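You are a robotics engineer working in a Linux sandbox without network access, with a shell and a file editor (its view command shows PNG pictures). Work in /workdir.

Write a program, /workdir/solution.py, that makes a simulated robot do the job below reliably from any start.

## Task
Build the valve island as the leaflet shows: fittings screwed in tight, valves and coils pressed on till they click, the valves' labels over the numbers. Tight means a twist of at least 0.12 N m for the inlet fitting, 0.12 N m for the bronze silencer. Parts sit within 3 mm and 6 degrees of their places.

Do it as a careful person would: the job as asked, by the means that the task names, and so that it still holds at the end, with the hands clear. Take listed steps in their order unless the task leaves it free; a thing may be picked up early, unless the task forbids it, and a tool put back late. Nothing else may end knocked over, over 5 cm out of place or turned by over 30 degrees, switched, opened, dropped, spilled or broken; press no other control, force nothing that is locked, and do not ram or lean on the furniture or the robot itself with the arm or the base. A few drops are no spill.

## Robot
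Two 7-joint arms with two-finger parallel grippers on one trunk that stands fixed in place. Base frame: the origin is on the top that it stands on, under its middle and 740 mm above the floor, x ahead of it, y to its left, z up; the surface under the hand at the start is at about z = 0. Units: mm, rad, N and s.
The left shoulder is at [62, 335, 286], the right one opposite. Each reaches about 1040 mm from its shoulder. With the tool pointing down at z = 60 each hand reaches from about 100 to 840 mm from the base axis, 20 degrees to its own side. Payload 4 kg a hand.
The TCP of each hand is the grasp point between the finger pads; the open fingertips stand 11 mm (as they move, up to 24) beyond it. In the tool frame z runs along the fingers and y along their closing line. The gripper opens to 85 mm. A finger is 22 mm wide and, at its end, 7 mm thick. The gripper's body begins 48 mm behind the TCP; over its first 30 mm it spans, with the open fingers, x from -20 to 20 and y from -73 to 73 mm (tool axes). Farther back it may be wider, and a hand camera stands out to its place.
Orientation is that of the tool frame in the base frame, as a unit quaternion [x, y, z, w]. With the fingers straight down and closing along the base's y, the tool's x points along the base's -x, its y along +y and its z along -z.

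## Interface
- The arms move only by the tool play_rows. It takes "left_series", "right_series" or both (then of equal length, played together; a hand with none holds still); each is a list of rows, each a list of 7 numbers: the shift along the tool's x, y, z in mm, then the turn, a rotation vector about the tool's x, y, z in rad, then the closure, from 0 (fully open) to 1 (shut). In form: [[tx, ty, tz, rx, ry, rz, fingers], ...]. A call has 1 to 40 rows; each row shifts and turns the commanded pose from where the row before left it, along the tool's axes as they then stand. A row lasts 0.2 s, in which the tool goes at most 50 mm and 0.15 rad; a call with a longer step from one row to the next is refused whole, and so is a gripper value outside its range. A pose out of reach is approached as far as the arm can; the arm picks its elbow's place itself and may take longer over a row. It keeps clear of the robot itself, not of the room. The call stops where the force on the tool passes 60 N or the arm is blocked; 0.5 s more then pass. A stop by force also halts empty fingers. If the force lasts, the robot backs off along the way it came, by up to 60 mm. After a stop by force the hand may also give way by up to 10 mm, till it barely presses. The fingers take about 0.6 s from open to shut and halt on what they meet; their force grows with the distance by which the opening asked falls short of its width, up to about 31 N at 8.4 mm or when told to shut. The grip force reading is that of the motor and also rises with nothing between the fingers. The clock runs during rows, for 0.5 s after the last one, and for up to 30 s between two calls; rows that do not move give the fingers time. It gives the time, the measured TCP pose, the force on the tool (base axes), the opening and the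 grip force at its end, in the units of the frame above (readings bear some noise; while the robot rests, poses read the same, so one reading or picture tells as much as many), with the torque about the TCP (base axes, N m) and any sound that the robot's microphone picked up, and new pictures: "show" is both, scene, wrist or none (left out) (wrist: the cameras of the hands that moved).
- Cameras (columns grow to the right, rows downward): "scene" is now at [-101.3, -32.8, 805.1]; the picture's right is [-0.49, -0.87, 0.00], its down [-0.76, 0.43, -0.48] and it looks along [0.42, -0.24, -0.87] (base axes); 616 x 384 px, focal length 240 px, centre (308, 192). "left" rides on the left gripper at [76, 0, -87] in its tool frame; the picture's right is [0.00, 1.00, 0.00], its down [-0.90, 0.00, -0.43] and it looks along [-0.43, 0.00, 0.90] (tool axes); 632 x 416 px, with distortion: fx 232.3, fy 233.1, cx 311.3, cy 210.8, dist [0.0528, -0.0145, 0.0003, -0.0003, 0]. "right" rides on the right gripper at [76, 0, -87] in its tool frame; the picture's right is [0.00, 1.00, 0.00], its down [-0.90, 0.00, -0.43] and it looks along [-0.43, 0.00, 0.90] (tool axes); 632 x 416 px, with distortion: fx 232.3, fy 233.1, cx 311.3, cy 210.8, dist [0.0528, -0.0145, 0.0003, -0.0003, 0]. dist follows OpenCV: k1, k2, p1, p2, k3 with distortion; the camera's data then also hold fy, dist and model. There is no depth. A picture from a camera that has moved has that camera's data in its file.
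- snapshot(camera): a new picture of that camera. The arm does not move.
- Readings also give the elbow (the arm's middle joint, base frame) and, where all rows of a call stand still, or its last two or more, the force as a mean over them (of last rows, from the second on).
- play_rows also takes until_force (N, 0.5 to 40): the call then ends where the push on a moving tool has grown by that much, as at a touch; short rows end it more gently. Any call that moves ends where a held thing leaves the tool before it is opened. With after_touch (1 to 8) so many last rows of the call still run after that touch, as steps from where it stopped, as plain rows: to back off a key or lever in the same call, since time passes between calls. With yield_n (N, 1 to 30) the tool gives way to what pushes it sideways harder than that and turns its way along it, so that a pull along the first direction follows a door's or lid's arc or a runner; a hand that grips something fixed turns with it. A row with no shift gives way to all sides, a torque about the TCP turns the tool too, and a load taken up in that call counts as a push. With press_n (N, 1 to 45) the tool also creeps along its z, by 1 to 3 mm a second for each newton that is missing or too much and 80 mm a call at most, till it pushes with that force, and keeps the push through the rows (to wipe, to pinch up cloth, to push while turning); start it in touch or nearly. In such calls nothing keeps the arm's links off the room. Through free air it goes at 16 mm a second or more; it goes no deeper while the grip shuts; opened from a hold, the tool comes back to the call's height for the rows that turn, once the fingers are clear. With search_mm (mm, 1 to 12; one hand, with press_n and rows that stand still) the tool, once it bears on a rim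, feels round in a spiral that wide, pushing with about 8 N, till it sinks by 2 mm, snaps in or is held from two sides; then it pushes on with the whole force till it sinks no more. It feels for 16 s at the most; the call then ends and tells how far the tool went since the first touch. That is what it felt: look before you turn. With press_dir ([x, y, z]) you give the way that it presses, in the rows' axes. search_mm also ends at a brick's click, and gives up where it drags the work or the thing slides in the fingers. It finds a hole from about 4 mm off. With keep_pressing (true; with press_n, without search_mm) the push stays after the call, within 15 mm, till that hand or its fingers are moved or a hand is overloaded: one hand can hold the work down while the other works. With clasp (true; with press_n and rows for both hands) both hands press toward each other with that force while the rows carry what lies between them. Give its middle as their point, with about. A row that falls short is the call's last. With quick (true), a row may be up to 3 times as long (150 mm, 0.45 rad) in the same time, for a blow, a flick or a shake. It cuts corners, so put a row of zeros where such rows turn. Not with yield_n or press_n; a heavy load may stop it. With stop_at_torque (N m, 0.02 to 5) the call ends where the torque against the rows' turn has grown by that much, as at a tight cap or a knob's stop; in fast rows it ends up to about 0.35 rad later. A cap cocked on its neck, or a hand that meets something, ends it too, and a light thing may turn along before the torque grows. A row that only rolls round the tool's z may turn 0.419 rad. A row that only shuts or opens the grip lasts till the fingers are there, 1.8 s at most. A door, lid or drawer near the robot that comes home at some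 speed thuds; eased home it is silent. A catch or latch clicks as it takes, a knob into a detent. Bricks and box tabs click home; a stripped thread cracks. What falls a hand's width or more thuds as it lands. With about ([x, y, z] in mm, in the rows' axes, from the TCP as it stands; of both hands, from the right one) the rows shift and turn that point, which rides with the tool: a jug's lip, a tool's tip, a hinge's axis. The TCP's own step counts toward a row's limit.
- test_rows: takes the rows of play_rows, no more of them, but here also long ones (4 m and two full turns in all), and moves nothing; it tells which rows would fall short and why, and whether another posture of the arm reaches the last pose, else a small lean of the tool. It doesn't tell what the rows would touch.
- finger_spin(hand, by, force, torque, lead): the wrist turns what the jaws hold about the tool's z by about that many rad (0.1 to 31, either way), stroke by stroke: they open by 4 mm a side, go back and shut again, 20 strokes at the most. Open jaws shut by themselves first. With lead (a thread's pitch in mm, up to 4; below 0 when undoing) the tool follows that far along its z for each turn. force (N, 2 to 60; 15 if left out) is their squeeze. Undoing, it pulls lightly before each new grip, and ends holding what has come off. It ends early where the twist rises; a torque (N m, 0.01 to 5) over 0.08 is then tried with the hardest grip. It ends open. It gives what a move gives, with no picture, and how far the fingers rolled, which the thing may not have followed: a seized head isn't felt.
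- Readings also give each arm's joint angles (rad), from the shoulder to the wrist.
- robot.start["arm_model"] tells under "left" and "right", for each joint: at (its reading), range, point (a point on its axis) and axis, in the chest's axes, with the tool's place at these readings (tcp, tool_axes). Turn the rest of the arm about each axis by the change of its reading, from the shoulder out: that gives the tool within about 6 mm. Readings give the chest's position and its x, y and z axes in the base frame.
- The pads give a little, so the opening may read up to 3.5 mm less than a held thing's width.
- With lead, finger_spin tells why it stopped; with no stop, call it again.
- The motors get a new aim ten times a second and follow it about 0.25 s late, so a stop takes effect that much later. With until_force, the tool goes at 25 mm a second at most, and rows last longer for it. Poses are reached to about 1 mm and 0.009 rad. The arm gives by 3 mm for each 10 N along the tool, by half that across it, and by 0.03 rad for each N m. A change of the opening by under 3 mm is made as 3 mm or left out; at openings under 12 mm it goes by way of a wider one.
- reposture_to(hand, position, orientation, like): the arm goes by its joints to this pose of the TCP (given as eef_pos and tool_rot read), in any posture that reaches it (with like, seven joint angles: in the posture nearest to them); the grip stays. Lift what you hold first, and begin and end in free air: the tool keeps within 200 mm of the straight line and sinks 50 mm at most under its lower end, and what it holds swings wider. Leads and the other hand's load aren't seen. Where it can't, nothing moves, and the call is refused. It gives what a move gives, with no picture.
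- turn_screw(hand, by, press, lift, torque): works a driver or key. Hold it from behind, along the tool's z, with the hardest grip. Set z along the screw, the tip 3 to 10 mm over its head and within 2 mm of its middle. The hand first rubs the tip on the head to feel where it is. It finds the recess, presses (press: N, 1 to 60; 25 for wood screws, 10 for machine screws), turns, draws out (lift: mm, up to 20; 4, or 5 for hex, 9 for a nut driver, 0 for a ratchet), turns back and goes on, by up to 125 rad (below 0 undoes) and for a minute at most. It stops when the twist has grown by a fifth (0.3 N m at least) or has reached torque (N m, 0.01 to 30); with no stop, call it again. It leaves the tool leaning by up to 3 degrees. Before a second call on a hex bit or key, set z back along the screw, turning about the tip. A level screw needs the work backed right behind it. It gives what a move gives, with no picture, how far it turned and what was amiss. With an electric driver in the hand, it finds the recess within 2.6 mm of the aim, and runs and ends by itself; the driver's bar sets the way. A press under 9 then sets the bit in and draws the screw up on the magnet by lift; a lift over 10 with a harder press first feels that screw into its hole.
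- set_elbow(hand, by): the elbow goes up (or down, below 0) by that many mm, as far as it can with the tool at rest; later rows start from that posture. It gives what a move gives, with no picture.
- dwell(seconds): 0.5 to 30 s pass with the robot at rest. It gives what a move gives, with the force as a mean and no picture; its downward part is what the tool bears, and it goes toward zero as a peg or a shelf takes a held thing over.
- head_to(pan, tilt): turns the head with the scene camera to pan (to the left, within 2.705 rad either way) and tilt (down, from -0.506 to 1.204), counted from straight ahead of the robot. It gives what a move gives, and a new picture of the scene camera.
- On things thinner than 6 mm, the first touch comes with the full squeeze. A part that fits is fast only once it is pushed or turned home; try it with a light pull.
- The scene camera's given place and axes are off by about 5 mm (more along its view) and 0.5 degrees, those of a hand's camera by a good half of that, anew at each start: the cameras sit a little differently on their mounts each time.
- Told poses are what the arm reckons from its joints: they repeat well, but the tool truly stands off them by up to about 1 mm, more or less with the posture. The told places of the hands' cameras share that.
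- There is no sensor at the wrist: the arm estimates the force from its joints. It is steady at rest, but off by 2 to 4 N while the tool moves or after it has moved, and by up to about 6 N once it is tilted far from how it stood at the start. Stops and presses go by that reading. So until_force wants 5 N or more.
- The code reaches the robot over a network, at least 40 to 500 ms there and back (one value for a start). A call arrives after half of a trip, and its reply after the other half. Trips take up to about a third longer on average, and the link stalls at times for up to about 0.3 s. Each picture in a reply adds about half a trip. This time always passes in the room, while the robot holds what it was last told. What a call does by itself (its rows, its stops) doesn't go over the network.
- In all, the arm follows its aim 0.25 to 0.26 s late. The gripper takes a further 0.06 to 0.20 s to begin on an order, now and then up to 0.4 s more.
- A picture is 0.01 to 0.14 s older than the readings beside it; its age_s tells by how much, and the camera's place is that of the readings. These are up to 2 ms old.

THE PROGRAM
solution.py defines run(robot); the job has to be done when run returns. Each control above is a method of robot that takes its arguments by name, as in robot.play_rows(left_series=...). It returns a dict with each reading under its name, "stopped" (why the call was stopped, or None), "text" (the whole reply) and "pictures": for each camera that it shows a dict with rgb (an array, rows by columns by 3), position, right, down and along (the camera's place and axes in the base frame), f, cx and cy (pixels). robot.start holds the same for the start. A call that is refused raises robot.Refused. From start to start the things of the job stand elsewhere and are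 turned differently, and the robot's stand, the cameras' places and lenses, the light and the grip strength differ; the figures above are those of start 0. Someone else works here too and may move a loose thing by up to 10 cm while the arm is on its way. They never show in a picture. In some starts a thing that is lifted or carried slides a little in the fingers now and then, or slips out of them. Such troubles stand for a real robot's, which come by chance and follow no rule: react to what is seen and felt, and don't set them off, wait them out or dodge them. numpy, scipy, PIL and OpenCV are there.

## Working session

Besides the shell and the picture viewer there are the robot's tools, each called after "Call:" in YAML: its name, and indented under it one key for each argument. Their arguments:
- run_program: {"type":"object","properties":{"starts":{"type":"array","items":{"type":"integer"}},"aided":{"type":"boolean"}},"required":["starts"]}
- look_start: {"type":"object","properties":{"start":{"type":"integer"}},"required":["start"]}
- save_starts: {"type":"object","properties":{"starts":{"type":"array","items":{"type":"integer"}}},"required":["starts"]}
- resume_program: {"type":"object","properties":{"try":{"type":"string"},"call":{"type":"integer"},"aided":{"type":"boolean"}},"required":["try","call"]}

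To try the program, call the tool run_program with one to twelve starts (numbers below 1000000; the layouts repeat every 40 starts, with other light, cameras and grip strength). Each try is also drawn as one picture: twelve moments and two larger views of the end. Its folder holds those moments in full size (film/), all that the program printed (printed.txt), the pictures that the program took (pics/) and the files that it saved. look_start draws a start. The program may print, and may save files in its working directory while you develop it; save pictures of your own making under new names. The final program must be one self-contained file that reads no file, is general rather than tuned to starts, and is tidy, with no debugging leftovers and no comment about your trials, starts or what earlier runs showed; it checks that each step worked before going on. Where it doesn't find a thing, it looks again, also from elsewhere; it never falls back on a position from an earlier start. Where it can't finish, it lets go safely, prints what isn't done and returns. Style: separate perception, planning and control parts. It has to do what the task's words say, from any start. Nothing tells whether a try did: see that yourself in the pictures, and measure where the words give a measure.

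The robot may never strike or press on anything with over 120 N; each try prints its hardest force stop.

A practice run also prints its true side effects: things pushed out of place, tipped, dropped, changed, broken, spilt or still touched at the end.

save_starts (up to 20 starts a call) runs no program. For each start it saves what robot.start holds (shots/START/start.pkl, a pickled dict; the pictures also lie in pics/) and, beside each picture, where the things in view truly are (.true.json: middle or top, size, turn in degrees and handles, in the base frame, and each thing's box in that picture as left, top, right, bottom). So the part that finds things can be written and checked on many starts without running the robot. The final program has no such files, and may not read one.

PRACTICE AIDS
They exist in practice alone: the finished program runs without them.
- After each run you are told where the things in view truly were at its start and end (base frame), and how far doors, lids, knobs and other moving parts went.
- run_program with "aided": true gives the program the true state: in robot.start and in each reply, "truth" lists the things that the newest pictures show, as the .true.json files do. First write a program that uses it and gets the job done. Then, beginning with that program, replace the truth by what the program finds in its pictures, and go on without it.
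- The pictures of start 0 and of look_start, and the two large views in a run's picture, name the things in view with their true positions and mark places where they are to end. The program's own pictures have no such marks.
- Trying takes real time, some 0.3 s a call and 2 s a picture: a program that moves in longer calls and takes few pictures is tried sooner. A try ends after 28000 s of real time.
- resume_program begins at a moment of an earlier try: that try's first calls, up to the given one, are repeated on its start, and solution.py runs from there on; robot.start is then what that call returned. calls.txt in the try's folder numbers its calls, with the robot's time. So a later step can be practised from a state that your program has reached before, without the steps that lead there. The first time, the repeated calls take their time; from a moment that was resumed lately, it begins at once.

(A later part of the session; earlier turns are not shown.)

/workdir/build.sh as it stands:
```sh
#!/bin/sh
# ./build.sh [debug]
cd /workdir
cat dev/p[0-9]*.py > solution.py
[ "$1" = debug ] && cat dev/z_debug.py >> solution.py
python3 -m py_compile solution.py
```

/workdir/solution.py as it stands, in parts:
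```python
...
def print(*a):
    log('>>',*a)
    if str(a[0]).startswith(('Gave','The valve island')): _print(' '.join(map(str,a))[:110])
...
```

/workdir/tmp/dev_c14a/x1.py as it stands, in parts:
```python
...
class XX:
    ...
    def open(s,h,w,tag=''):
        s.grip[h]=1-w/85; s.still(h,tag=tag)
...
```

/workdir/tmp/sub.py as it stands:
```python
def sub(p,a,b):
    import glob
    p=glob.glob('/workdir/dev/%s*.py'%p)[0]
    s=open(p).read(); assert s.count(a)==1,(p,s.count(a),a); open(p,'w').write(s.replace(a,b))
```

Call:
run_program:
  starts: [9002,9005,9008,9009,9010,9017,9018,9019,9021,9022,9024,9025]
  aided: false

```text
start 9002: the program ran to its end; ended at 2354 s after 977 calls; force stops 0; side effects: none; picture: runs/045_start9002/film.png
truly, at the start (base frame, mm): red valve middle [362.0, 125.0, 10.0], turned 76.0 degrees; white valve middle [259.0, 302.0, 10.0], turned 31.0 degrees; blue valve middle [116.0, 163.0, 10.0], turned -143.0 degrees; yellow valve middle [437.0, -82.0, 10.0], turned 128.0 degrees; green valve middle [113.0, 20.0, 10.0], turned -115.0 degrees; orange valve middle [444.0, 343.0, 10.0], turned 109.0 degrees; solenoid coil middle [334.0, 22.0, 11.0], turned 132.0 degrees; solenoid coil middle [355.0, -427.0, 11.0], turned 22.0 degrees; solenoid coil middle [125.0, -86.0, 11.0], turned -147.0 degrees; solenoid coil middle [437.0, 25.0, 11.0], turned -41.0 degrees; solenoid coil middle [171.0, -88.0, 11.0], turned -62.0 degrees; solenoid coil middle [526.0, -331.0, 11.0], turned -1.0 degrees; solenoid coil middle [192.0, -37.0, 11.0], turned 72.0 degrees; solenoid coil middle [260.0, -252.0, 11.0], turned -168.0 degrees; solenoid coil middle [368.0, -217.0, 11.0], turned -68.0 degrees; inlet fitting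 middle [214.0, -317.0, 12.0], turned -62.0 degrees
truly, at the end (base frame, mm): red valve middle [265.0, 65.0, 54.0], turned -90.0 degrees; white valve middle [265.0, 27.0, 54.0], turned -90.0 degrees; blue valve middle [265.0, -11.0, 54.0], turned -90.0 degrees; yellow valve middle [265.0, -49.0, 54.0], turned -90.0 degrees; green valve middle [265.0, -87.0, 54.0], turned -90.0 degrees; orange valve middle [265.0, -125.0, 54.0], turned -90.0 degrees; solenoid coil middle [238.0, 65.0, 67.0], turned 135.0 degrees; solenoid coil middle [238.0, -125.0, 67.0], turned 111.0 degrees; solenoid coil middle [238.0, -11.0, 67.0], turned -126.0 degrees; solenoid coil middle [292.0, -11.0, 67.0], turned -100.0 degrees; solenoid coil middle [292.0, 65.0, 67.0], turned -68.0 degrees; solenoid coil middle [292.0, -125.0, 67.0], turned 0.0 degrees; solenoid coil middle [292.0, 27.0, 67.0], turned 132.0 degrees; solenoid coil middle [292.0, -49.0, 67.0], turned -138.0 degrees; solenoid coil middle [292.0, -87.0, 67.0], turned -44.0 degrees; inlet fitting middle [265.0, 113.0, 40.0], turned -4.0 degrees
The valve island is built.

start 9005: the program ran to its end; ended at 1898 s after 830 calls; force stops 0; side effects: none; picture: runs/045_start9005/film.png
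truly, at the start (base frame, mm): red valve middle [375.0, 294.0, 10.0], turned -76.0 degrees; white valve middle [107.0, 104.0, 10.0], turned -131.0 degrees; blue valve middle [215.0, 478.0, 10.0], turned 38.0 degrees; yellow valve middle [445.0, 52.0, 10.0], turned -132.0 degrees; green valve middle [215.0, 319.0, 10.0], turned -99.0 degrees; orange valve middle [496.0, 352.0, 10.0], turned -39.0 degrees; solenoid coil middle [148.0, -133.0, 11.0], turned 178.0 degrees; solenoid coil middle [180.0, -373.0, 11.0], turned 41.0 degrees; solenoid coil middle [146.0, -290.0, 11.0], turned 167.0 degrees; solenoid coil middle [307.0, -120.0, 11.0], turned 11.0 degrees; solenoid coil middle [342.0, -176.0, 11.0], turned 40.0 degrees; solenoid coil middle [605.0, -207.0, 11.0], turned -137.0 degrees; solenoid coil middle [179.0, -213.0, 11.0], turned 19.0 degrees; solenoid coil middle [451.0, -24.0, 11.0], turned -90.0 degrees; solenoid coil middle [308.0, -264.0, 11.0], turned -123.0 degrees; inlet fitting middle [247.0, -202.0, 12.0], turned -106.0 degrees
truly, at the end (base frame, mm): red valve middle [265.0, 165.0, 54.0], turned -90.0 degrees; white valve middle [265.0, 127.0, 54.0], turned -90.0 degrees; blue valve middle [265.0, 89.0, 54.0], turned -90.0 degrees; yellow valve middle [265.0, 51.0, 54.0], turned -90.0 degrees; green valve middle [265.0, 13.0, 54.0], turned -90.0 degrees; orange valve middle [265.0, -25.0, 54.0], turned -90.0 degrees; solenoid coil middle [292.0, 127.0, 67.0], turned -122.0 degrees; solenoid coil middle [238.0, -25.0, 67.0], turned 9.0 degrees; solenoid coil middle [292.0, 13.0, 67.0], turned 136.0 degrees; solenoid coil middle [292.0, 165.0, 67.0], turned 41.0 degrees; solenoid coil middle [292.0, 89.0, 67.0], turned 100.0 degrees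; solenoid coil middle [292.0, -25.0, 67.0], turned -59.0 degrees; solenoid coil middle [238.0, 89.0, 67.0], turned 18.0 degrees; solenoid coil middle [238.0, 165.0, 67.0], turned 0.0 degrees; solenoid coil middle [292.0, 51.0, 67.0], turned -96.0 degrees; inlet fitting middle [265.0, 213.0, 40.0], turned -92.0 degrees
The valve island is built.

start 9008: the program ran to its end; ended at 1722 s after 674 calls; force stops 0; side effects: none; picture: runs/045_start9008/film.png
truly, at the start (base frame, mm): red valve middle [438.0, 106.0, 10.0], turned 161.0 degrees; white valve middle [297.0, 468.0, 10.0], turned 93.0 degrees; blue valve middle [162.0, 251.0, 10.0], turned -117.0 degrees; yellow valve middle [441.0, 236.0, 10.0], turned 56.0 degrees; green valve middle [292.0, 294.0, 10.0], turned 8.0 degrees; orange valve middle [505.0, 365.0, 10.0], turned 150.0 degrees; solenoid coil middle [195.0, -107.0, 11.0], turned 164.0 degrees; solenoid coil middle [261.0, -190.0, 11.0], turned 20.0 degrees; solenoid coil middle [529.0, -261.0, 11.0], turned 34.0 degrees; solenoid coil middle [199.0, 97.0, 11.0], turned 92.0 degrees; solenoid coil middle [62.0, -120.0, 11.0], turned -46.0 degrees; solenoid coil middle [329.0, -312.0, 11.0], turned 5.0 degrees; solenoid coil middle [153.0, 18.0, 11.0], turned 160.0 degrees; solenoid coil middle [374.0, -181.0, 11.0], turned 31.0 degrees; solenoid coil middle [439.0, -94.0, 11.0], turned -139.0 degrees; inlet fitting middle [376.0, -286.0, 12.0], turned 151.0 degrees
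truly, at the end (base frame, mm): red valve middle [265.0, 165.0, 54.0], turned -90.0 degrees; white valve middle [265.0, 127.0, 54.0], turned -90.0 degrees; blue valve middle [265.0, 89.0, 54.0], turned -90.0 degrees; yellow valve middle [265.0, 51.0, 54.0], turned -90.0 degrees; green valve middle [265.0, 13.0, 54.0], turned -90.0 degrees; orange valve middle [265.0, -25.0, 54.0], turned -90.0 degrees; solenoid coil middle [292.0, 89.0, 67.0], turned -136.0 degrees; solenoid coil middle [292.0, 13.0, 67.0], turned 81.0 degrees; solenoid coil middle [238.0, -25.0, 67.0], turned 94.0 degrees; solenoid coil middle [238.0, 165.0, 67.0], turned 95.0 degrees; solenoid coil middle [292.0, 51.0, 67.0], turned -17.0 degrees; solenoid coil middle [292.0, -25.0, 67.0], turned 34.0 degrees; solenoid coil middle [292.0, 127.0, 67.0], turned 129.0 degrees; solenoid coil middle [292.0, 165.0, 67.0], turned 27.0 degrees; solenoid coil middle [238.0, 89.0, 67.0], turned -139.0 degrees; inlet fitting middle [265.0, 213.0, 40.0], turned -92.0 degrees
The valve island is built.

start 9009: the program ran to its end; ended at 1992 s after 798 calls; force stops 0; side effects: none; picture: runs/045_start9009/film.png
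truly, at the start (base frame, mm): red valve middle [323.0, 115.0, 10.0], turned -56.0 degrees; white valve middle [128.0, -80.0, 10.0], turned -49.0 degrees; blue valve middle [526.0, 154.0, 10.0], turned 94.0 degrees; yellow valve middle [418.0, 91.0, 10.0], turned -96.0 degrees; green valve middle [267.0, 270.0, 10.0], turned 49.0 degrees; orange valve middle [117.0, 100.0, 10.0], turned 113.0 degrees; solenoid coil middle [347.0, -248.0, 11.0], turned -94.0 degrees; solenoid coil middle [194.0, -299.0, 11.0], turned 45.0 degrees; solenoid coil middle [358.0, -332.0, 11.0], turned 115.0 degrees; solenoid coil middle [123.0, -223.0, 11.0], turned -43.0 degrees; solenoid coil middle [264.0, -461.0, 11.0], turned 6.0 degrees; solenoid coil middle [412.0, -205.0, 11.0], turned -72.0 degrees; inlet fitting middle [409.0, -78.0, 12.0], turned 11.0 degrees; bronze silencer middle [539.0, -461.0, 11.0], turned -56.0 degrees; bronze silencer middle [348.0, -463.0, 11.0], turned -69.0 degrees; valve island leaflet middle [630.0, -147.0, 133.0], turned -83.0 degrees
truly, at the end (base frame, mm): red valve middle [265.0, -35.0, 54.0], turned -90.0 degrees; white valve middle [265.0, -73.0, 54.0], turned -90.0 degrees; blue valve middle [265.0, -111.0, 54.0], turned -90.0 degrees; yellow valve middle [265.0, -149.0, 54.0], turned -90.0 degrees; green valve middle [265.0, -187.0, 54.0], turned -90.0 degrees; orange valve middle [265.0, -225.0, 54.0], turned -90.0 degrees; solenoid coil middle [292.0, -225.0, 67.0], turned 19.0 degrees; solenoid coil middle [292.0, -35.0, 67.0], turned -64.0 degrees; solenoid coil middle [238.0, -225.0, 67.0], turned 7.0 degrees; solenoid coil middle [292.0, -111.0, 67.0], turned 76.0 degrees; solenoid coil middle [238.0, -111.0, 67.0], turned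 87.0 degrees; solenoid coil middle [292.0, -73.0, 67.0], turned -12.0 degrees; solenoid coil middle [292.0, -187.0, 67.0], turned 97.0 degrees; solenoid coil middle [238.0, -35.0, 67.0], turned -42.0 degrees; solenoid coil middle [292.0, -149.0, 67.0], turned -119.0 degrees; inlet fitting middle [265.0, 13.0, 40.0], turned -154.0 degrees
The valve island is built.

start 9010: the program ran to its end; ended at 2124 s after 734 calls; force stops 0; side effects: none; picture: runs/045_start9010/film.png
truly, at the start (base frame, mm): red valve middle [400.0, 96.0, 10.0], turned -81.0 degrees; white valve middle [169.0, 352.0, 10.0], turned 128.0 degrees; blue valve middle [287.0, 268.0, 10.0], turned -85.0 degrees; yellow valve middle [120.0, 117.0, 10.0], turned -149.0 degrees; green valve middle [434.0, 327.0, 10.0], turned 144.0 degrees; orange valve middle [533.0, 324.0, 10.0], turned 137.0 degrees; solenoid coil middle [161.0, -241.0, 11.0], turned 167.0 degrees; solenoid coil middle [134.0, -301.0, 11.0], turned -123.0 degrees; solenoid coil middle [296.0, -368.0, 11.0], turned -148.0 degrees; solenoid coil middle [123.0, -81.0, 11.0], turned 23.0 degrees; solenoid coil middle [200.0, -171.0, 11.0], turned -23.0 degrees; solenoid coil middle [324.0, -248.0, 11.0], turned 44.0 degrees; solenoid coil middle [499.0, -377.0, 11.0], turned 115.0 degrees; solenoid coil middle [373.0, -242.0, 11.0], turned 87.0 degrees; inlet fitting middle [67.0, -114.0, 12.0], turned 14.0 degrees; bronze silencer middle [369.0, -79.0, 11.0], turned -11.0 degrees
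truly, at the end (base frame, mm): red valve middle [265.0, 65.0, 54.0], turned -90.0 degrees; white valve middle [265.0, 27.0, 54.0], turned -90.0 degrees; blue valve middle [265.0, -11.0, 54.0], turned -90.0 degrees; yellow valve middle [265.0, -49.0, 54.0], turned -90.0 degrees; green valve middle [265.0, -87.0, 54.0], turned -90.0 degrees; orange valve middle [265.0, -125.0, 54.0], turned -90.0 degrees; solenoid coil middle [292.0, 27.0, 67.0], turned -132.0 degrees; solenoid coil middle [292.0, -49.0, 67.0], turned -92.0 degrees; solenoid coil middle [292.0, -86.0, 67.0], turned -178.0 degrees; solenoid coil middle [238.0, 65.0, 67.0], turned 53.0 degrees; solenoid coil middle [292.0, 65.0, 67.0], turned 31.0 degrees; solenoid coil middle [292.0, -10.0, 67.0], turned 76.0 degrees; solenoid coil middle [292.0, -125.0, 67.0], turned -155.0 degrees; solenoid coil middle [238.0, -11.0, 67.0], turned 27.0 degrees; solenoid coil middle [238.0, -125.0, 67.0], turned -122.0 degrees; inlet fitting middle [265.0, 113.0, 40.0], turned -30.0 degrees
The valve island is built.

start 9017: the program ran to its end; ended at 2156 s after 893 calls; force stops 0; side effects: none; picture: runs/045_start9017/film.png
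truly, at the start (base frame, mm): red valve middle [392.0, 246.0, 10.0], turned 70.0 degrees; white valve middle [126.0, 219.0, 10.0], turned -68.0 degrees; blue valve middle [373.0, 90.0, 10.0], turned -24.0 degrees; yellow valve middle [353.0, 486.0, 10.0], turned 4.0 degrees; green valve middle [304.0, 378.0, 10.0], turned 166.0 degrees; orange valve middle [401.0, 376.0, 10.0], turned -51.0 degrees; solenoid coil middle [193.0, 137.0, 11.0], turned -72.0 degrees; solenoid coil middle [191.0, -109.0, 11.0], turned 176.0 degrees; solenoid coil middle [646.0, -148.0, 11.0], turned -56.0 degrees; solenoid coil middle [317.0, -194.0, 11.0], turned 102.0 degrees; solenoid coil middle [459.0, -341.0, 11.0], turned 8.0 degrees; solenoid coil middle [99.0, -211.0, 11.0], turned 29.0 degrees; solenoid coil middle [339.0, -80.0, 11.0], turned -124.0 degrees; solenoid coil middle [195.0, 87.0, 11.0], turned 33.0 degrees; solenoid coil middle [172.0, -331.0, 11.0], turned 96.0 degrees; inlet fitting middle [162.0, -35.0, 12.0], turned -68.0 degrees
truly, at the end (base frame, mm): red valve middle [265.0, 165.0, 54.0], turned -90.0 degrees; white valve middle [265.0, 127.0, 54.0], turned -90.0 degrees; blue valve middle [265.0, 89.0, 54.0], turned -90.0 degrees; yellow valve middle [265.0, 51.0, 54.0], turned -90.0 degrees; green valve middle [265.0, 13.0, 54.0], turned -90.0 degrees; orange valve middle [265.0, -25.0, 54.0], turned -90.0 degrees; solenoid coil middle [238.0, 165.0, 67.0], turned -72.0 degrees; solenoid coil middle [292.0, 89.0, 67.0], turned -128.0 degrees; solenoid coil middle [292.0, -25.0, 67.0], turned 3.0 degrees; solenoid coil middle [238.0, 89.0, 67.0], turned -140.0 degrees; solenoid coil middle [238.0, -25.0, 67.0], turned 143.0 degrees; solenoid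 coil middle [292.0, 51.0, 67.0], turned 90.0 degrees; solenoid coil middle [292.0, 165.0, 67.0], turned -153.0 degrees; solenoid coil middle [292.0, 127.0, 67.0], turned -27.0 degrees; solenoid coil middle [292.0, 12.0, 67.0], turned 129.0 degrees; inlet fitting middle [265.0, 213.0, 40.0], turned -131.0 degrees
The valve island is built.

start 9018: the program ran to its end; ended at 1975 s after 833 calls; force stops 0; side effects: none; picture: runs/045_start9018/film.png
truly, at the start (base frame, mm): red valve middle [82.0, 217.0, 10.0], turned -37.0 degrees; white valve middle [215.0, 482.0, 10.0], turned 11.0 degrees; blue valve middle [372.0, 65.0, 10.0], turned -66.0 degrees; yellow valve middle [181.0, 302.0, 10.0], turned -136.0 degrees; green valve middle [441.0, 248.0, 10.0], turned -114.0 degrees; orange valve middle [412.0, 364.0, 10.0], turned 116.0 degrees; solenoid coil middle [210.0, -363.0, 11.0], turned 177.0 degrees; solenoid coil middle [139.0, -93.0, 11.0], turned 9.0 degrees; solenoid coil middle [298.0, -356.0, 11.0], turned 139.0 degrees; solenoid coil middle [357.0, -123.0, 11.0], turned 5.0 degrees; solenoid coil middle [124.0, -236.0, 11.0], turned 179.0 degrees; solenoid coil middle [589.0, -216.0, 11.0], turned 16.0 degrees; solenoid coil middle [123.0, 50.0, 11.0], turned -73.0 degrees; solenoid coil middle [142.0, -47.0, 11.0], turned -80.0 degrees; solenoid coil middle [438.0, 2.0, 11.0], turned 4.0 degrees; inlet fitting middle [378.0, -21.0, 12.0], turned 56.0 degrees
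truly, at the end (base frame, mm): red valve middle [265.0, 165.0, 54.0], turned -90.0 degrees; white valve middle [265.0, 127.0, 54.0], turned -90.0 degrees; blue valve middle [265.0, 89.0, 54.0], turned -90.0 degrees; yellow valve middle [265.0, 51.0, 54.0], turned -90.0 degrees; green valve middle [265.0, 13.0, 54.0], turned -90.0 degrees; orange valve middle [265.0, -25.0, 54.0], turned -90.0 degrees; solenoid coil middle [292.0, -25.0, 67.0], turned -121.0 degrees; solenoid coil middle [292.0, 166.0, 67.0], turned -20.0 degrees; solenoid coil middle [292.0, 51.0, 67.0], turned 93.0 degrees; solenoid coil middle [292.0, 89.0, 67.0], turned 38.0 degrees; solenoid coil middle [238.0, 89.0, 67.0], turned 179.0 degrees; solenoid coil middle [292.0, 13.0, 67.0], turned 46.0 degrees; solenoid coil middle [292.0, 127.0, 67.0], turned -99.0 degrees; solenoid coil middle [238.0, -25.0, 67.0], turned 179.0 degrees; solenoid coil middle [238.0, 165.0, 67.0], turned 39.0 degrees; inlet fitting middle [265.0, 213.0, 40.0], turned -95.0 degrees
The valve island is built.

start 9019: the program ran to its end; ended at 1643 s after 700 calls; force stops 0; side effects: none; picture: runs/045_start9019/film.png
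truly, at the start (base frame, mm): red valve middle [420.0, 262.0, 10.0], turned -81.0 degrees; white valve middle [290.0, 554.0, 10.0], turned -95.0 degrees; blue valve middle [148.0, 399.0, 10.0], turned 135.0 degrees; yellow valve middle [160.0, 156.0, 10.0], turned -89.0 degrees; green valve middle [66.0, 173.0, 10.0], turned 159.0 degrees; solenoid coil middle [130.0, -185.0, 11.0], turned 147.0 degrees; solenoid coil middle [393.0, 138.0, 11.0], turned 75.0 degrees; solenoid coil middle [340.0, 126.0, 11.0], turned 60.0 degrees; solenoid coil middle [412.0, 185.0, 11.0], turned 66.0 degrees; solenoid coil middle [356.0, -99.0, 11.0], turned 93.0 degrees; solenoid coil middle [340.0, -40.0, 11.0], turned 129.0 degrees; solenoid coil middle [435.0, 34.0, 11.0], turned -128.0 degrees; solenoid coil middle [286.0, -178.0, 11.0], turned -122.0 degrees; solenoid coil middle [318.0, -133.0, 11.0], turned 87.0 degrees; inlet fitting middle [280.0, -309.0, 12.0], turned -134.0 degrees; bronze silencer middle [259.0, -98.0, 11.0], turned -152.0 degrees
truly, at the end (base frame, mm): red valve middle [265.0, 265.0, 54.0], turned -90.0 degrees; white valve middle [265.0, 227.0, 54.0], turned -90.0 degrees; blue valve middle [265.0, 189.0, 54.0], turned -90.0 degrees; yellow valve middle [265.0, 151.0, 54.0], turned -90.0 degrees; green valve middle [265.0, 113.0, 54.0], turned -90.0 degrees; orange valve middle [265.0, 75.0, 54.0], turned -90.0 degrees; solenoid coil middle [238.0, 75.0, 67.0], turned -152.0 degrees; solenoid coil middle [292.0, 227.0, 67.0], turned 105.0 degrees; solenoid coil middle [292.0, 265.0, 67.0], turned 32.0 degrees; solenoid coil middle [238.0, 265.0, 67.0], turned 126.0 degrees; solenoid coil middle [292.0, 151.0, 67.0], turned 64.0 degrees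; solenoid coil middle [238.0, 189.0, 67.0], turned -172.0 degrees; solenoid coil middle [292.0, 189.0, 67.0], turned -68.0 degrees; solenoid coil middle [292.0, 75.0, 67.0], turned -92.0 degrees; solenoid coil middle [292.0, 113.0, 67.0], turned 86.0 degrees; inlet fitting middle [265.0, 313.0, 40.0], turned -103.0 degrees
The valve island is built.

start 9021: the program ran to its end; ended at 2241 s after 864 calls; force stops 0; side effects: none; picture: runs/045_start9021/film.png
truly, at the start (base frame, mm): red valve middle [491.0, 290.0, 10.0], turned 142.0 degrees; white valve middle [59.0, 113.0, 10.0], turned 11.0 degrees; blue valve middle [75.0, -155.0, 10.0], turned 8.0 degrees; yellow valve middle [221.0, 302.0, 10.0], turned 158.0 degrees; green valve middle [131.0, -6.0, 10.0], turned -55.0 degrees; orange valve middle [309.0, 148.0, 10.0], turned 75.0 degrees; solenoid coil middle [323.0, 43.0, 11.0], turned 100.0 degrees; solenoid coil middle [157.0, -173.0, 11.0], turned 167.0 degrees; solenoid coil middle [48.0, -251.0, 11.0], turned -17.0 degrees; solenoid coil middle [398.0, -140.0, 11.0], turned -11.0 degrees; solenoid coil middle [224.0, -351.0, 11.0], turned -4.0 degrees; solenoid coil middle [368.0, -517.0, 11.0], turned 45.0 degrees; solenoid coil middle [340.0, -241.0, 11.0], turned 101.0 degrees; solenoid coil middle [317.0, -19.0, 11.0], turned 121.0 degrees; solenoid coil middle [399.0, -233.0, 11.0], turned -24.0 degrees; inlet fitting middle [168.0, -305.0, 12.0], turned 52.0 degrees
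truly, at the end (base frame, mm): red valve middle [215.0, 15.0, 54.0], turned -90.0 degrees; white valve middle [215.0, -23.0, 54.0], turned -90.0 degrees; blue valve middle [215.0, -61.0, 54.0], turned -90.0 degrees; yellow valve middle [215.0, -99.0, 54.0], turned -90.0 degrees; green valve middle [215.0, -137.0, 54.0], turned -90.0 degrees; orange valve middle [215.0, -175.0, 54.0], turned -90.0 degrees; solenoid coil middle [242.0, -23.0, 67.0], turned 99.0 degrees; solenoid coil middle [242.0, 15.0, 67.0], turned -160.0 degrees; solenoid coil middle [242.0, -99.0, 67.0], turned 13.0 degrees; solenoid coil middle [242.0, -61.0, 67.0], turned -11.0 degrees; solenoid coil middle [242.0, -175.0, 67.0], turned -37.0 degrees; solenoid coil middle [188.0, -175.0, 67.0], turned 134.0 degrees; solenoid coil middle [188.0, -61.0, 67.0], turned 71.0 degrees; solenoid coil middle [188.0, 15.0, 67.0], turned 122.0 degrees; solenoid coil middle [242.0, -137.0, 67.0], turned 6.0 degrees; inlet fitting middle [215.0, 63.0, 40.0], turned 1.0 degrees
The valve island is built.

start 9022: the program ran to its end; ended at 1890 s after 701 calls; force stops 0; side effects: none; picture: runs/045_start9022/film.png
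truly, at the start (base frame, mm): red valve middle [212.0, 235.0, 10.0], turned 20.0 degrees; white valve middle [-3.0, 223.0, 10.0], turned 106.0 degrees; blue valve middle [371.0, 101.0, 10.0], turned 163.0 degrees; yellow valve middle [314.0, -136.0, 10.0], turned 95.0 degrees; green valve middle [303.0, 74.0, 10.0], turned -82.0 degrees; orange valve middle [346.0, 232.0, 10.0], turned 48.0 degrees; solenoid coil middle [339.0, -30.0, 11.0], turned -154.0 degrees; solenoid coil middle [373.0, -102.0, 11.0], turned -168.0 degrees; solenoid coil middle [289.0, -229.0, 11.0], turned -83.0 degrees; solenoid coil middle [43.0, -181.0, 11.0], turned 14.0 degrees; solenoid coil middle [417.0, -447.0, 11.0], turned -53.0 degrees; solenoid coil middle [302.0, -302.0, 11.0], turned -58.0 degrees; solenoid coil middle [373.0, 17.0, 11.0], turned -148.0 degrees; solenoid coil middle [329.0, -230.0, 11.0], turned -74.0 degrees; solenoid coil middle [467.0, -324.0, 11.0], turned 91.0 degrees; inlet fitting middle [215.0, -252.0, 12.0], turned 130.0 degrees
truly, at the end (base frame, mm): red valve middle [215.0, 65.0, 54.0], turned -90.0 degrees; white valve middle [215.0, 27.0, 54.0], turned -90.0 degrees; blue valve middle [215.0, -11.0, 54.0], turned -90.0 degrees; yellow valve middle [215.0, -49.0, 54.0], turned -90.0 degrees; green valve middle [215.0, -87.0, 54.0], turned -90.0 degrees; orange valve middle [215.0, -125.0, 54.0], turned -90.0 degrees; solenoid coil middle [188.0, 65.0, 67.0], turned -154.0 degrees; solenoid coil middle [242.0, -11.0, 67.0], turned -139.0 degrees; solenoid coil middle [242.0, 65.0, 67.0], turned -113.0 degrees; solenoid coil middle [242.0, -49.0, 67.0], turned 73.0 degrees; solenoid coil middle [188.0, -125.0, 67.0], turned -113.0 degrees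; solenoid coil middle [242.0, -87.0, 67.0], turned -28.0 degrees; solenoid coil middle [242.0, 27.0, 67.0], turned -149.0 degrees; solenoid coil middle [188.0, -11.0, 67.0], turned -51.0 degrees; solenoid coil middle [242.0, -125.0, 67.0], turned 30.0 degrees; inlet fitting middle [215.0, 113.0, 40.0], turned -119.0 degrees
The valve island is built.

start 9024: the program ran to its end; ended at 1883 s after 772 calls; force stops 0; side effects: none; picture: runs/045_start9024/film.png
truly, at the start (base frame, mm): red valve middle [218.0, 458.0, 10.0], turned -154.0 degrees; white valve middle [251.0, 341.0, 10.0], turned 118.0 degrees; blue valve middle [185.0, 187.0, 10.0], turned 150.0 degrees; yellow valve middle [80.0, 86.0, 10.0], turned -62.0 degrees; green valve middle [360.0, 434.0, 10.0], turned -109.0 degrees; orange valve middle [436.0, 35.0, 10.0], turned 174.0 degrees; solenoid coil middle [239.0, -401.0, 11.0], turned 106.0 degrees; solenoid coil middle [259.0, -230.0, 11.0], turned 74.0 degrees; solenoid coil middle [185.0, 21.0, 11.0], turned -103.0 degrees; solenoid coil middle [342.0, -320.0, 11.0], turned -149.0 degrees; solenoid coil middle [440.0, -66.0, 11.0], turned -23.0 degrees; solenoid coil middle [602.0, -228.0, 11.0], turned 15.0 degrees; solenoid coil middle [124.0, -260.0, 11.0], turned -111.0 degrees; solenoid coil middle [330.0, 35.0, 11.0], turned 138.0 degrees; solenoid coil middle [322.0, -209.0, 11.0], turned -17.0 degrees; inlet fitting middle [523.0, -214.0, 12.0], turned 146.0 degrees
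truly, at the end (base frame, mm): red valve middle [265.0, 165.0, 54.0], turned -90.0 degrees; white valve middle [265.0, 127.0, 54.0], turned -90.0 degrees; blue valve middle [265.0, 89.0, 54.0], turned -90.0 degrees; yellow valve middle [265.0, 51.0, 54.0], turned -90.0 degrees; green valve middle [265.0, 13.0, 54.0], turned -90.0 degrees; orange valve middle [265.0, -25.0, 54.0], turned -90.0 degrees; solenoid coil middle [292.0, -25.0, 67.0], turned 105.0 degrees; solenoid coil middle [292.0, 89.0, 67.0], turned 118.0 degrees; solenoid coil middle [238.0, 165.0, 67.0], turned -134.0 degrees; solenoid coil middle [292.0, 51.0, 67.0], turned -58.0 degrees; solenoid coil middle [292.0, 127.0, 67.0], turned 32.0 degrees; solenoid coil middle [292.0, 13.0, 67.0], turned 71.0 degrees; solenoid coil middle [238.0, 89.0, 67.0], turned -144.0 degrees; solenoid coil middle [292.0, 165.0, 67.0], turned 139.0 degrees; solenoid coil middle [238.0, -25.0, 67.0], turned -19.0 degrees; inlet fitting middle [265.0, 213.0, 40.0], turned -30.0 degrees
The valve island is built.

start 9025: the program ran to its end; ended at 2194 s after 821 calls; force stops 0; side effects: none; picture: runs/045_start9025/film.png
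truly, at the start (base frame, mm): red valve middle [114.0, -5.0, 10.0], turned -85.0 degrees; white valve middle [310.0, 216.0, 10.0], turned 98.0 degrees; blue valve middle [156.0, 306.0, 10.0], turned 157.0 degrees; yellow valve middle [307.0, 89.0, 10.0], turned -172.0 degrees; green valve middle [72.0, 144.0, 10.0], turned 125.0 degrees; orange valve middle [395.0, -69.0, 10.0], turned 97.0 degrees; solenoid coil middle [322.0, -143.0, 11.0], turned 18.0 degrees; solenoid coil middle [139.0, -338.0, 11.0], turned -97.0 degrees; solenoid coil middle [241.0, -398.0, 11.0], turned -61.0 degrees; solenoid coil middle [191.0, -88.0, 11.0], turned 178.0 degrees; solenoid coil middle [376.0, -152.0, 11.0], turned 90.0 degrees; solenoid coil middle [234.0, -553.0, 11.0], turned 15.0 degrees; solenoid coil middle [112.0, -174.0, 11.0], turned 45.0 degrees; solenoid coil middle [436.0, -221.0, 11.0], turned 154.0 degrees; inlet fitting middle [149.0, -271.0, 12.0], turned -95.0 degrees; bronze silencer middle [334.0, -245.0, 11.0], turned -57.0 degrees
truly, at the end (base frame, mm): red valve middle [265.0, -35.0, 54.0], turned -90.0 degrees; white valve middle [265.0, -73.0, 54.0], turned -90.0 degrees; blue valve middle [265.0, -111.0, 54.0], turned -90.0 degrees; yellow valve middle [265.0, -149.0, 54.0], turned -90.0 degrees; green valve middle [265.0, -187.0, 54.0], turned -90.0 degrees; orange valve middle [265.0, -225.0, 54.0], turned -90.0 degrees; solenoid coil middle [292.0, -35.0, 67.0], turned 48.0 degrees; solenoid coil middle [292.0, -149.0, 67.0], turned -37.0 degrees; solenoid coil middle [292.0, -187.0, 67.0], turned -61.0 degrees; solenoid coil middle [238.0, -35.0, 67.0], turned 179.0 degrees; solenoid coil middle [292.0, -73.0, 67.0], turned 121.0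 degrees; solenoid coil middle [238.0, -225.0, 67.0], turned -145.0 degrees; solenoid coil middle [292.0, -225.0, 67.0], turned 105.0 degrees; solenoid coil middle [292.0, -111.0, 67.0], turned 75.0 degrees; solenoid coil middle [238.0, -111.0, 67.0], turned 95.0 degrees; inlet fitting middle [265.0, 13.0, 40.0], turned -97.0 degrees
The valve island is built.
```

```bash
cd /workdir && export OMP_NUM_THREADS=1; python3 tmp/silv.py runs/045_*; for d in runs/045_*; do echo "$d $(grep -c '^TAKE' $d/log.txt) takes; drops $(grep -v '^>>' $d/log.txt | grep -c 'left the tool'); tight $(grep ' fing ' $d/log.txt | grep -c 'torque asked'); $(grep '^END' $d/log.txt); most setbacks a seat $(awk '/^>> Setback/{n++} /is fitted/{if(n>m)m=n; n=0} END{print m+0}' $d/log.txt)";  grep '>> Setback' $d/log.txt | grep -v 'stopped' | cut -c12-75 | sort | uniq -c | sort -rn | head -8; done
```

```text
045_start9002 inlet fitting +0.0 (15) silencer 1 +0.0 (17) silencer 2 -0.5 (18)
045_start9005 inlet fitting +0.5 (9) silencer 1 +0.0 (15) silencer 2 +0.5 (15)
045_start9008 inlet fitting +0.5 (11) silencer 1 +0.0 (19) silencer 2 +1.0 (15)
045_start9009 inlet fitting +0.5 (16) silencer 1 +0.0 (16) silencer 2 +0.5 (15)
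045_start9010 inlet fitting +0.0 (17) silencer 1 -0.5 (19) silencer 2 +0.0 (18)
045_start9017 inlet fitting +0.0 (11) silencer 1 -0.5 (16) silencer 2 +1.0 (13)
045_start9018 inlet fitting +1.0 (14) silencer 1 -0.5 (28) silencer 2 -0.5 (26)
045_start9019 inlet fitting +0.5 (14) silencer 1 +0.0 (19) silencer 2 +0.0 (24)
045_start9021 inlet fitting +0.5 (13) silencer 1 -0.5 (14) silencer 2 -0.5 (15)
045_start9022 inlet fitting +1.0 (17) silencer 1 +0.0 (22) silencer 2 +0.0 (17)
045_start9024 inlet fitting +0.5 (11) silencer 1 +0.0 (17) silencer 2 +0.5 (15)
045_start9025 inlet fitting +0.0 (15) silencer 1 -1.0 (16) silencer 2 +0.5 (13)
runs/045_start9002 49 takes; drops 6; tight 3; END cpu 225; most setbacks a seat 4
      3  the fingers met something by the blue valve
      1  the fingers missed the silencer
      1  the fingers missed the red valve
runs/045_start9005 41 takes; drops 5; tight 3; END cpu 191; most setbacks a seat 3
      1  the silencer is not where it was
      1  the orange valve wants another grasp
runs/045_start9008 30 takes; drops 0; tight 3; END cpu 162; most setbacks a seat 1
      1  the coil is not where it was
runs/045_start9009 39 takes; drops 6; tight 3; END cpu 190; most setbacks a seat 3
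      1  the red valve wants another grasp
runs/045_start9010 35 takes; drops 3; tight 3; END cpu 189; most setbacks a seat 3
      1  the red valve did not get down to its place
      1  the fingers missed the red valve
runs/045_start9017 44 takes; drops 5; tight 3; END cpu 208; most setbacks a seat 5
      2  the yellow valve wants another grasp
      2  the fingers met something by the silencer
      1  the silencer is not where it was
      1  the silencer is not tight yet
      1  the fingers missed the coil
runs/045_start9018 39 takes; drops 5; tight 3; END cpu 179; most setbacks a seat 2
      1  the white valve wants another grasp
runs/045_start9019 32 takes; drops 0; tight 3; END cpu 165; most setbacks a seat 0
runs/045_start9021 42 takes; drops 4; tight 3; END cpu 224; most setbacks a seat 5
      2  the blue valve wants another grasp
      1  the fingers missed the silencer
runs/045_start9022 33 takes; drops 0; tight 3; END cpu 167; most setbacks a seat 2
      1  the white valve wants another grasp
      1  the silencer wants another grasp
      1  the fingers missed the white valve
runs/045_start9024 39 takes; drops 7; tight 3; END cpu 184; most setbacks a seat 2
      1  the yellow valve wants another grasp
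runs/045_start9025 41 takes; drops 0; tight 3; END cpu 199; most setbacks a seat 3
      2  the inlet fitting wants another grasp
      1  the silencer wants another grasp
      1  the inlet fitting is not where it was
      1  the fingers missed the silencer
```

```bash
cd /workdir && grep -n -B7 'met something' runs/045_start9002/log.txt | grep -vE ' repo ' | cut -c1-200 | head -40; echo; grep -n -B7 'met something' runs/045_start9017/log.txt | grep -vE ' repo '| cut -c1-200 | head -24
```

```text
567-TAKE blue valve [107.4 233.3  10. ] z[-0.34, 0.94, 0.0] x-160 left tool [115.9 250.2  27.8] z[-0.66, -0.24, -0.71] x20 w 26 16 -> lying [338. 235.  10.] label 0.0 cpu 126
568-  486 1395 play l [140.2 134.8 138.3] w 41.9 F [-0.5, -1.6, -0.5]
570-  488 1400 play l [159.5 266.   73.9] w 41.9 F [0.9, -0.6, 1.2]
571-  489 view l [269.1 308.3  83.2] cpu 126
572-  490 1402 play l [148.6 263.2  61.9] w 41.9 F [0.5, -0.5, 0.8]
573-  491 1406 play l [119.7 252.2  30.9] w 41.9 F [0.6, -0.8, 1.6] {'until_force': 7} {'left hand out of reach, approached as far as the arm can': "row 13 (row 13: the arm would meet the robot's body
574:>> Setback: the fingers met something by the blue valve
--
578-  495 1411 play l [152.8 264.7 105.6] w 41.9 F [0.6, 0.0, 1.1]
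580-  497 1421 play l [160.4 268.   73.8] w 41.9 F [0.0, 0.2, 2.1]
581-  498 view l [170.6 268.5 191.2] cpu 129
582-  499 1423 play l [148.5 264.4  62.3] w 41.9 F [-0.5, -0.4, 1.9]
583-  500 1426 play l [119.9 253.4  32.4] w 41.9 F [-0.2, -1.3, 1.5] {'until_force': 7} {'left hand out of reach, approached as far as the arm can': "row 12 (row 12: the arm would meet the robot's bod
584-  501 1427 play l [120.1 253.5  31.3] w 41.9 F [-0.1, -0.1, -0.1] {'until_force': 7} {'left hand out of reach, approached as far as the arm can': "row 2 (row 2: the arm would meet the robot's body
585:>> Setback: the fingers met something by the blue valve
--
589-  505 1433 play l [153.3 265.9 106.9] w 41.9 F [0.1, -0.9, 1.3]
591-  507 1435 play l [159.4 267.2  73.3] w 41.9 F [0.9, -1.5, 2.6]
592-  508 view l [169.5 267.6 190.7] cpu 132
593-  509 1437 play l [147.3 263.7  62.3] w 41.9 F [-0.5, -0.8, 1.9]
594-  510 1440 play l [119.7 252.8  32.5] w 41.9 F [-1.2, -0.8, 1.3] {'until_force': 7} {'left hand out of reach, approached as far as the arm can': "row 12 (row 12: the arm would meet the robot's bod
595-  511 1441 play l [119.9 252.9  32.5] w 41.9 F [-1.2, -0.9, 1.2] {'until_force': 7} {'left hand out of reach, approached as far as the arm can': "row 1 (row 1: the arm would meet the robot's body;
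596:>> Setback: the fingers met something by the blue valve

205-TAKE silencer [ 428.8 -164.2    4. ] z[0.0, 0.0, 1.0] x30 left tool [ 428.8 -164.2   39.2] z[0.0, 0.0, -1.0] x30 w 23 16 -> seat [240.9 -73.1  22. ] label inf cpu 59
206-  178 666 play l [339.9 -71.9 211.5] w 39.5 F [-1.3, 1.0, 0.0]
208-  180 view l [ 494.3 -126.7  187.3] cpu 59
209-  181 670 play l [ 425.8 -158.9   87.4] w 39.5 F [-1.3, 1.6, 0.7]
210-  182 673 play l [ 426.8 -160.1   57.6] w 39.5 F [-1.0, 1.1, 1.1] {'until_force': 7} stopped in row 11 (left hand): the force on the tool changed by as much as was asked; the commanded pose now li
211-  183 674 play l [ 426.3 -159.8   57.7] w 39.5 F [-0.6, 0.4, 0.8] {'until_force': 7} stopped in row 4 (left hand): the force on the tool changed by as much as was asked; the commanded pose now lie
212:>> Setback: the fingers met something by the silencer
--
229-TAKE silencer [ 429.2 -165.     4. ] z[0.0, 0.0, 1.0] x20 left tool [ 429.2 -165.    39.2] z[0.0, 0.0, -1.0] x0 w 23 16 -> seat [240.9 -73.1  22. ] label inf cpu 66
230-  194 690 play l [340.  -85.2 211.5] w 38.8 F [0.5, 1.6, -0.7]
232-  196 view l [ 504.2 -164.8  187. ] cpu 66
233-  197 694 play l [ 432.6 -172.6   87.2] w 38.8 F [-1.0, 1.3, -0.9]
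234-  198 697 play l [ 432.9 -172.1   52.3] w 38.8 F [-0.3, 1.0, 1.2] {'until_force': 7} stopped in row 11 (left hand): the force on the tool changed by as much as was asked; the commanded pose now li
235-  199 698 play l [ 432.9 -172.4   52.3] w 39.1 F [-0.2, 1.2, 1.5] {'until_force': 7} stopped in row 3 (left hand): the force on the tool changed by as much as was asked; the commanded pose now lie
236:>> Setback: the fingers met something by the silencer
```

```bash
cd /workdir && sed -n 186,300p runs/045_start9017/log.txt | grep -vE ' repo |view' | cut -c1-190
```

```text
>> Setback: the left hand fell short: stopped in row 8 (left hand): the held thing left the tool; the commanded pose is now the measured one
    forget silencer [ 430.2 -161.7   50.9]
  163 630 play l [ 430.2 -161.6   72.6] w 16.0 F [-0.7, 1.2, -0.2]
  164 632 play l [ 430.2 -161.7  123.5] w 16.0 F [0.1, 0.2, 0.0]
SEARCH silencer
  167 637 play l [ 430.3 -162.2  363.1] w 16.0 F [-0.3, 0.1, -0.6]
  170 647 play l [148.5 668.4 196.8] w 16.0 F [-1.9, 1.7, -1.0]
  171 649 play l [148.4 668.7 197.4] w 85.1 F [-1.7, 2.0, -1.5]
  173 652 play l [147.8 668.8 358.1] w 85.1 F [-1.9, 1.0, -0.7]
  176 662 play l [340.  -71.9 211.6] w 85.1 F [-1.1, 1.3, 0.2]
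    found [('silencer', 'u', [429.0, -164.0], 0.27)] doubted []
SEARCH silencer
TAKE silencer [ 428.8 -164.2    4. ] z[0.0, 0.0, 1.0] x30 left tool [ 428.8 -164.2   39.2] z[0.0, 0.0, -1.0] x30 w 23 16 -> seat [240.9 -73.1  22. ] label inf cpu 59
  178 666 play l [339.9 -71.9 211.5] w 39.5 F [-1.3, 1.0, 0.0]
  181 670 play l [ 425.8 -158.9   87.4] w 39.5 F [-1.3, 1.6, 0.7]
  182 673 play l [ 426.8 -160.1   57.6] w 39.5 F [-1.0, 1.1, 1.1] {'until_force': 7} stopped in row 11 (left hand): the force on the tool changed by as much as was asked; the commanded pose 
  183 674 play l [ 426.3 -159.8   57.7] w 39.5 F [-0.6, 0.4, 0.8] {'until_force': 7} stopped in row 4 (left hand): the force on the tool changed by as much as was asked; the commanded pose n
>> Setback: the fingers met something by the silencer
  184 676 play l [ 425.4 -158.8  107.1] w 39.5 F [-1.1, 0.7, -0.8]
    found [] doubted [('silencer', [426.0, -159.0])]
TAKE silencer [ 425.8 -159.1    4. ] z[0.0, 0.0, 1.0] x71 left tool [ 425.8 -159.1   39.2] z[0.0, 0.0, -1.0] x0 w 23 16 -> seat [240.9 -73.1  22. ] label inf cpu 62
    found [] doubted [('silencer', [426.0, -159.0])]
    forget silencer [ 425.8 -159.1   25.8]
>> Setback: the silencer is not where it was
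SEARCH silencer
  192 686 play l [340.  -85.2 211.5] w 84.7 F [0.5, 1.6, -0.6]
    found [('silencer', 'u', [429.0, -165.0], 0.23)] doubted []
SEARCH silencer
TAKE silencer [ 429.2 -165.     4. ] z[0.0, 0.0, 1.0] x20 left tool [ 429.2 -165.    39.2] z[0.0, 0.0, -1.0] x0 w 23 16 -> seat [240.9 -73.1  22. ] label inf cpu 66
  194 690 play l [340.  -85.2 211.5] w 38.8 F [0.5, 1.6, -0.7]
  197 694 play l [ 432.6 -172.6   87.2] w 38.8 F [-1.0, 1.3, -0.9]
  198 697 play l [ 432.9 -172.1   52.3] w 38.8 F [-0.3, 1.0, 1.2] {'until_force': 7} stopped in row 11 (left hand): the force on the tool changed by as much as was asked; the commanded pose 
  199 698 play l [ 432.9 -172.4   52.3] w 39.1 F [-0.2, 1.2, 1.5] {'until_force': 7} stopped in row 3 (left hand): the force on the tool changed by as much as was asked; the commanded pose n
>> Setback: the fingers met something by the silencer
  200 700 play l [ 432.8 -172.5  102.2] w 38.8 F [0.2, 0.8, -0.9]
TAKE silencer [ 425.4 -180.7    4. ] z[0.0, 0.0, 1.0] x48 right tool [ 425.4 -180.7   39.2] z[0.0, 0.0, -1.0] x30 w 23 16 -> seat [240.9 -73.1  22. ] label inf cpu 69
  203 703 play r [-128.7 -601.1  359.9] w 39.1 F [-0.4, -0.1, -1.0]
  209 724 play r [ 425.4 -180.7  104.4] w 39.1 F [0.5, 0.5, 0.2]
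  211 726 play r [ 424.9 -181.7   87.1] w 39.1 F [0.4, 0.3, -0.4]
  212 729 play r [ 425.1 -181.2   39.2] w 39.1 F [0.5, -0.1, -0.5] {'until_force': 7}
  213 730 play r [ 425.2 -181.1   39.6] w 24.3 F [0.3, 0.1, 0.1]
  214 734 play r [ 425.3 -181.8  103.8] w 24.3 F [-0.2, 0.1, -1.6] {'until_force': 20}
  215 735 play r [ 425.7 -181.3  143.4] w 24.3 F [-0.5, 0.1, -1.3]
    in hand [-0.1 -0.2 -0.4] tip -0 paint 0.50 edge 0.10 share 0.98
    place off [-2.1 -0.8  0. ]
PUT silencer [238.9 -73.9  22. ] z[0.0, 0.0, 1.0] x30 tool [239.1 -73.8  57.2] z[0.0, 0.0, -1.0] x60 silencer 2
  218 741 play r [239.1 -73.4 110.2] w 24.3 F [0.5, -0.5, -0.4]
  219 742 play r [238.5 -74.6  79.4] w 24.3 F [0.1, -0.1, -0.6]
  220 744 play r [239.1 -73.7  56.5] w 24.3 F [-1.0, 0.0, 0.0] {'until_force': 7} stopped in row 7 (right hand): the force on the tool changed by as much as was asked; the commanded pose now
  221 745 play r [239.1 -73.7  56.5] w 24.3 F [-1.3, -0.5, 2.3] {'until_force': 7}
  222 747 play r [239.1 -73.7  55.6] w 29.6 F [-0.8, -0.2, -0.8]
  223 748 play r [239.1 -73.7  56.6] w 30.0 F [-0.8, -0.2, -0.4]
  224 771 fing r [239.5 -70.9  53.8] w 0.0 F [0.0, 0.5, 0.5] {'torque': 0.2} the grip shut on nothing {'fingers rolled': 4.014, 'strokes': 2} -0.871
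  225 772 play r [239.5 -70.9  53.7] w 30.0 F [0.7, 1.0, -0.4]
  226 773 play r [238.7 -70.7 119.1] w 30.0 F [1.1, -0.2, -0.8]
    forget silencer [238.9 -73.9  43.8]
>> Setback: the silencer is not tight yet
SEARCH silencer
  231 780 play r [ 199.8 -102.2  211.9] w 85.1 F [-0.2, 0.2, -0.3]
    found [('silencer', 'l', [118.0, -127.0], 0.62)] doubted []
SEARCH silencer
TAKE silencer [  97.4 -120.7   13.9] z[0.95, -0.29, -0.12] x171 right tool [ 130.1 -130.8   27. ] z[-0.64, 0.2, -0.74] x-17 w 23 16 -> upright [ 429.1 -274.6    4. ] label inf cpu 77
  233 785 play r [ 199.8 -102.2  211.9] w 38.8 F [-0.2, 0.3, -0.3]
  235 789 play r [ 172.3 -143.9   74.6] w 38.8 F [1.7, 0.8, 0.9]
  237 791 play r [ 159.5 -141.7   61.8] w 38.8 F [2.3, 0.0, 2.4]
  238 794 play r [ 128.4 -130.5   26.5] w 38.8 F [0.7, 1.4, 1.8] {'until_force': 7}
  239 795 play r [ 128.9 -130.5   26.6] w 22.8 F [1.4, 1.2, 1.3]
  240 799 play r [ 129.9 -130.6   92.7] w 22.8 F [1.1, 0.4, 0.9] {'until_force': 20}
  241 801 play r [ 130.2 -131.1  132.1] w 22.8 F [1.7, -0.1, 0.9]
    in hand [-0.1  0.2 -0.3] tip -0 paint 0.82 edge 0.54 share 1.00
    place off [-0.1  2.9  0. ]
PUT silencer [ 429.  -271.7    4. ] z[0.0, 0.0, 1.0] x93 tool [ 428.3 -255.3   36. ] z[0.04, -0.82, -0.57] x-87 None
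  245 811 play r [ 428.4 -255.6   89.4] w 22.8 F [-1.0, 0.2, -1.3]
  246 812 play r [ 428.3 -255.1   58.1] w 22.8 F [-0.5, 0.2, -1.7]
  247 815 play r [ 429.2 -255.8   35.7] w 22.8 F [0.5, -0.7, 3.2] {'until_force': 7}
  248 816 play r [ 429.2 -255.8   35.6] w 30.4 F [-1.6, 0.3, -1.7]
  249 818 play r [ 425.4 -202.    71.3] w 30.4 F [-2.2, 0.9, -2.2]
TAKE silencer [ 429.6 -271.6    4. ] z[0.0, 0.0, 1.0] x91 right tool [ 429.6 -271.6   39.2] z[0.0, 0.0, -1.0] x-90 w 23 16 -> seat [240.9 -73.1  22. ] label inf cpu 82
  252 820 play r [ 425.5 -201.9   71.2] w 39.5 F [-1.6, 1.0, -1.8]
```

```bash
cd /workdir && python3 - <<'E'
import sys; sys.path.insert(0,'/workdir/tmp')
from sub import sub
sub('p7','f"the fingers met something by the {part.kind.name}"','f"the fingers did not get down to the {part.kind.name}"')
E
./build.sh && python3 - <<'E'
import ast,re,collections
src=open('/workdir/solution.py').read(); t=ast.parse(src)
print(len(src.split('\n')),'lines; longest',max(map(len,src.split('\n'))),'trailing',[i for i,l in enumerate(src.split('\n')) if l!=l.rstrip()][:5])
uses=collections.Counter()
for n in ast.walk(t):
    if isinstance(n,ast.Name) and isinstance(n.ctx,ast.Load): uses[n.id]+=1
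    if isinstance(n,ast.Attribute) and isinstance(n.ctx,ast.Load): uses[n.attr]+=1
defs=set()
for n in ast.walk(t):
    if isinstance(n,(ast.FunctionDef,ast.ClassDef)): defs.add(n.name)
    if isinstance(n,ast.Name) and isinstance(n.ctx,ast.Store): defs.add(n.id)
    if isinstance(n,ast.Attribute) and isinstance(n.ctx,ast.Store): defs.add(n.attr)
    if isinstance(n,ast.alias): defs.add((n.asname or n.name))
print('unused',sorted(d for d in defs if not uses[d] and not d.startswith('_')))
for f in ast.walk(t):
    if isinstance(f,ast.FunctionDef):
        loads={n.id for n in ast.walk(f) if isinstance(n,ast.Name) and isinstance(n.ctx,ast.Load)}
        st={n.id for n in ast.walk(f) if isinstance(n,ast.Name) and isinstance(n.ctx,ast.Store)}|{a.arg for a in f.args.args}
        u=[s for s in st-loads if s not in('_','self')]
        if u: print(f.name,u)
print([ (i+1) for i in range(len(src.split('\n'))-3) if src.split('\n')[i:i+3]==['','','']])
print(re.findall(r'.*\b(?:open\(|truth|pickle|debug|TODO|trial run|earlier run).*',src))
E
grep -n '^# ====' -B3 solution.py | sed -n 1,200p | grep -vE '====' | cut -c1-60 | head -40; tail -c 200 solution.py | cat -A | tail -3
```

```text
2638 lines; longest 120 trailing []
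unused ['run']
sight_anyhow ['row']
[]
[]
15-from scipy.sparse.csgraph import dijkstra
16-from scipy.spatial.transform import Rotation
17-
19-# Geometry
--
112-    return (angle + np.pi) % (2 * np.pi) - np.pi
113-
114-
116-# Shapes: what the things look like and how much room th
--
527-    return Shape([Solid(*ends, lines="none")])
528-
529-
531-# Perception
--
1393-        x, z = likely_slide((x, z), sight_line[::2], 10
1394-    return slid((x, y, z, 0, tip, 0)) @ inverse(gripped
1395-
1397-# Planning
--
1982-            distance(part.pose, tool)))
1983-
1984-
1986-# Control
--
2173-                return turned, "torque asked for" in (r
2174-
2175-
2177-# The job
    job.finish()$
    undone = [seat.name for seat in SEATS if not job.bench.is_filled(seat)]$
    print("Not done: " + ", ".join(undone) if undone else "The valve island is built.")$
```

```bash
cd /workdir && echo >> dev/p4_bench.py && ./build.sh && sed -n 1393,1398p solution.py | cut -c1-50 && rm -rf tmp/dev_c14b && cp -r dev tmp/dev_c14b && cp solution.py tmp/solution_c14b.py && md5sum solution.py
```

```text
        x, z = likely_slide((x, z), sight_line[::2
    return slid((x, y, z, 0, tip, 0)) @ inverse(gr


# ================================================
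# Planning
9c428aaccf820b8aefadc4a2eb07a8d6  solution.py
```

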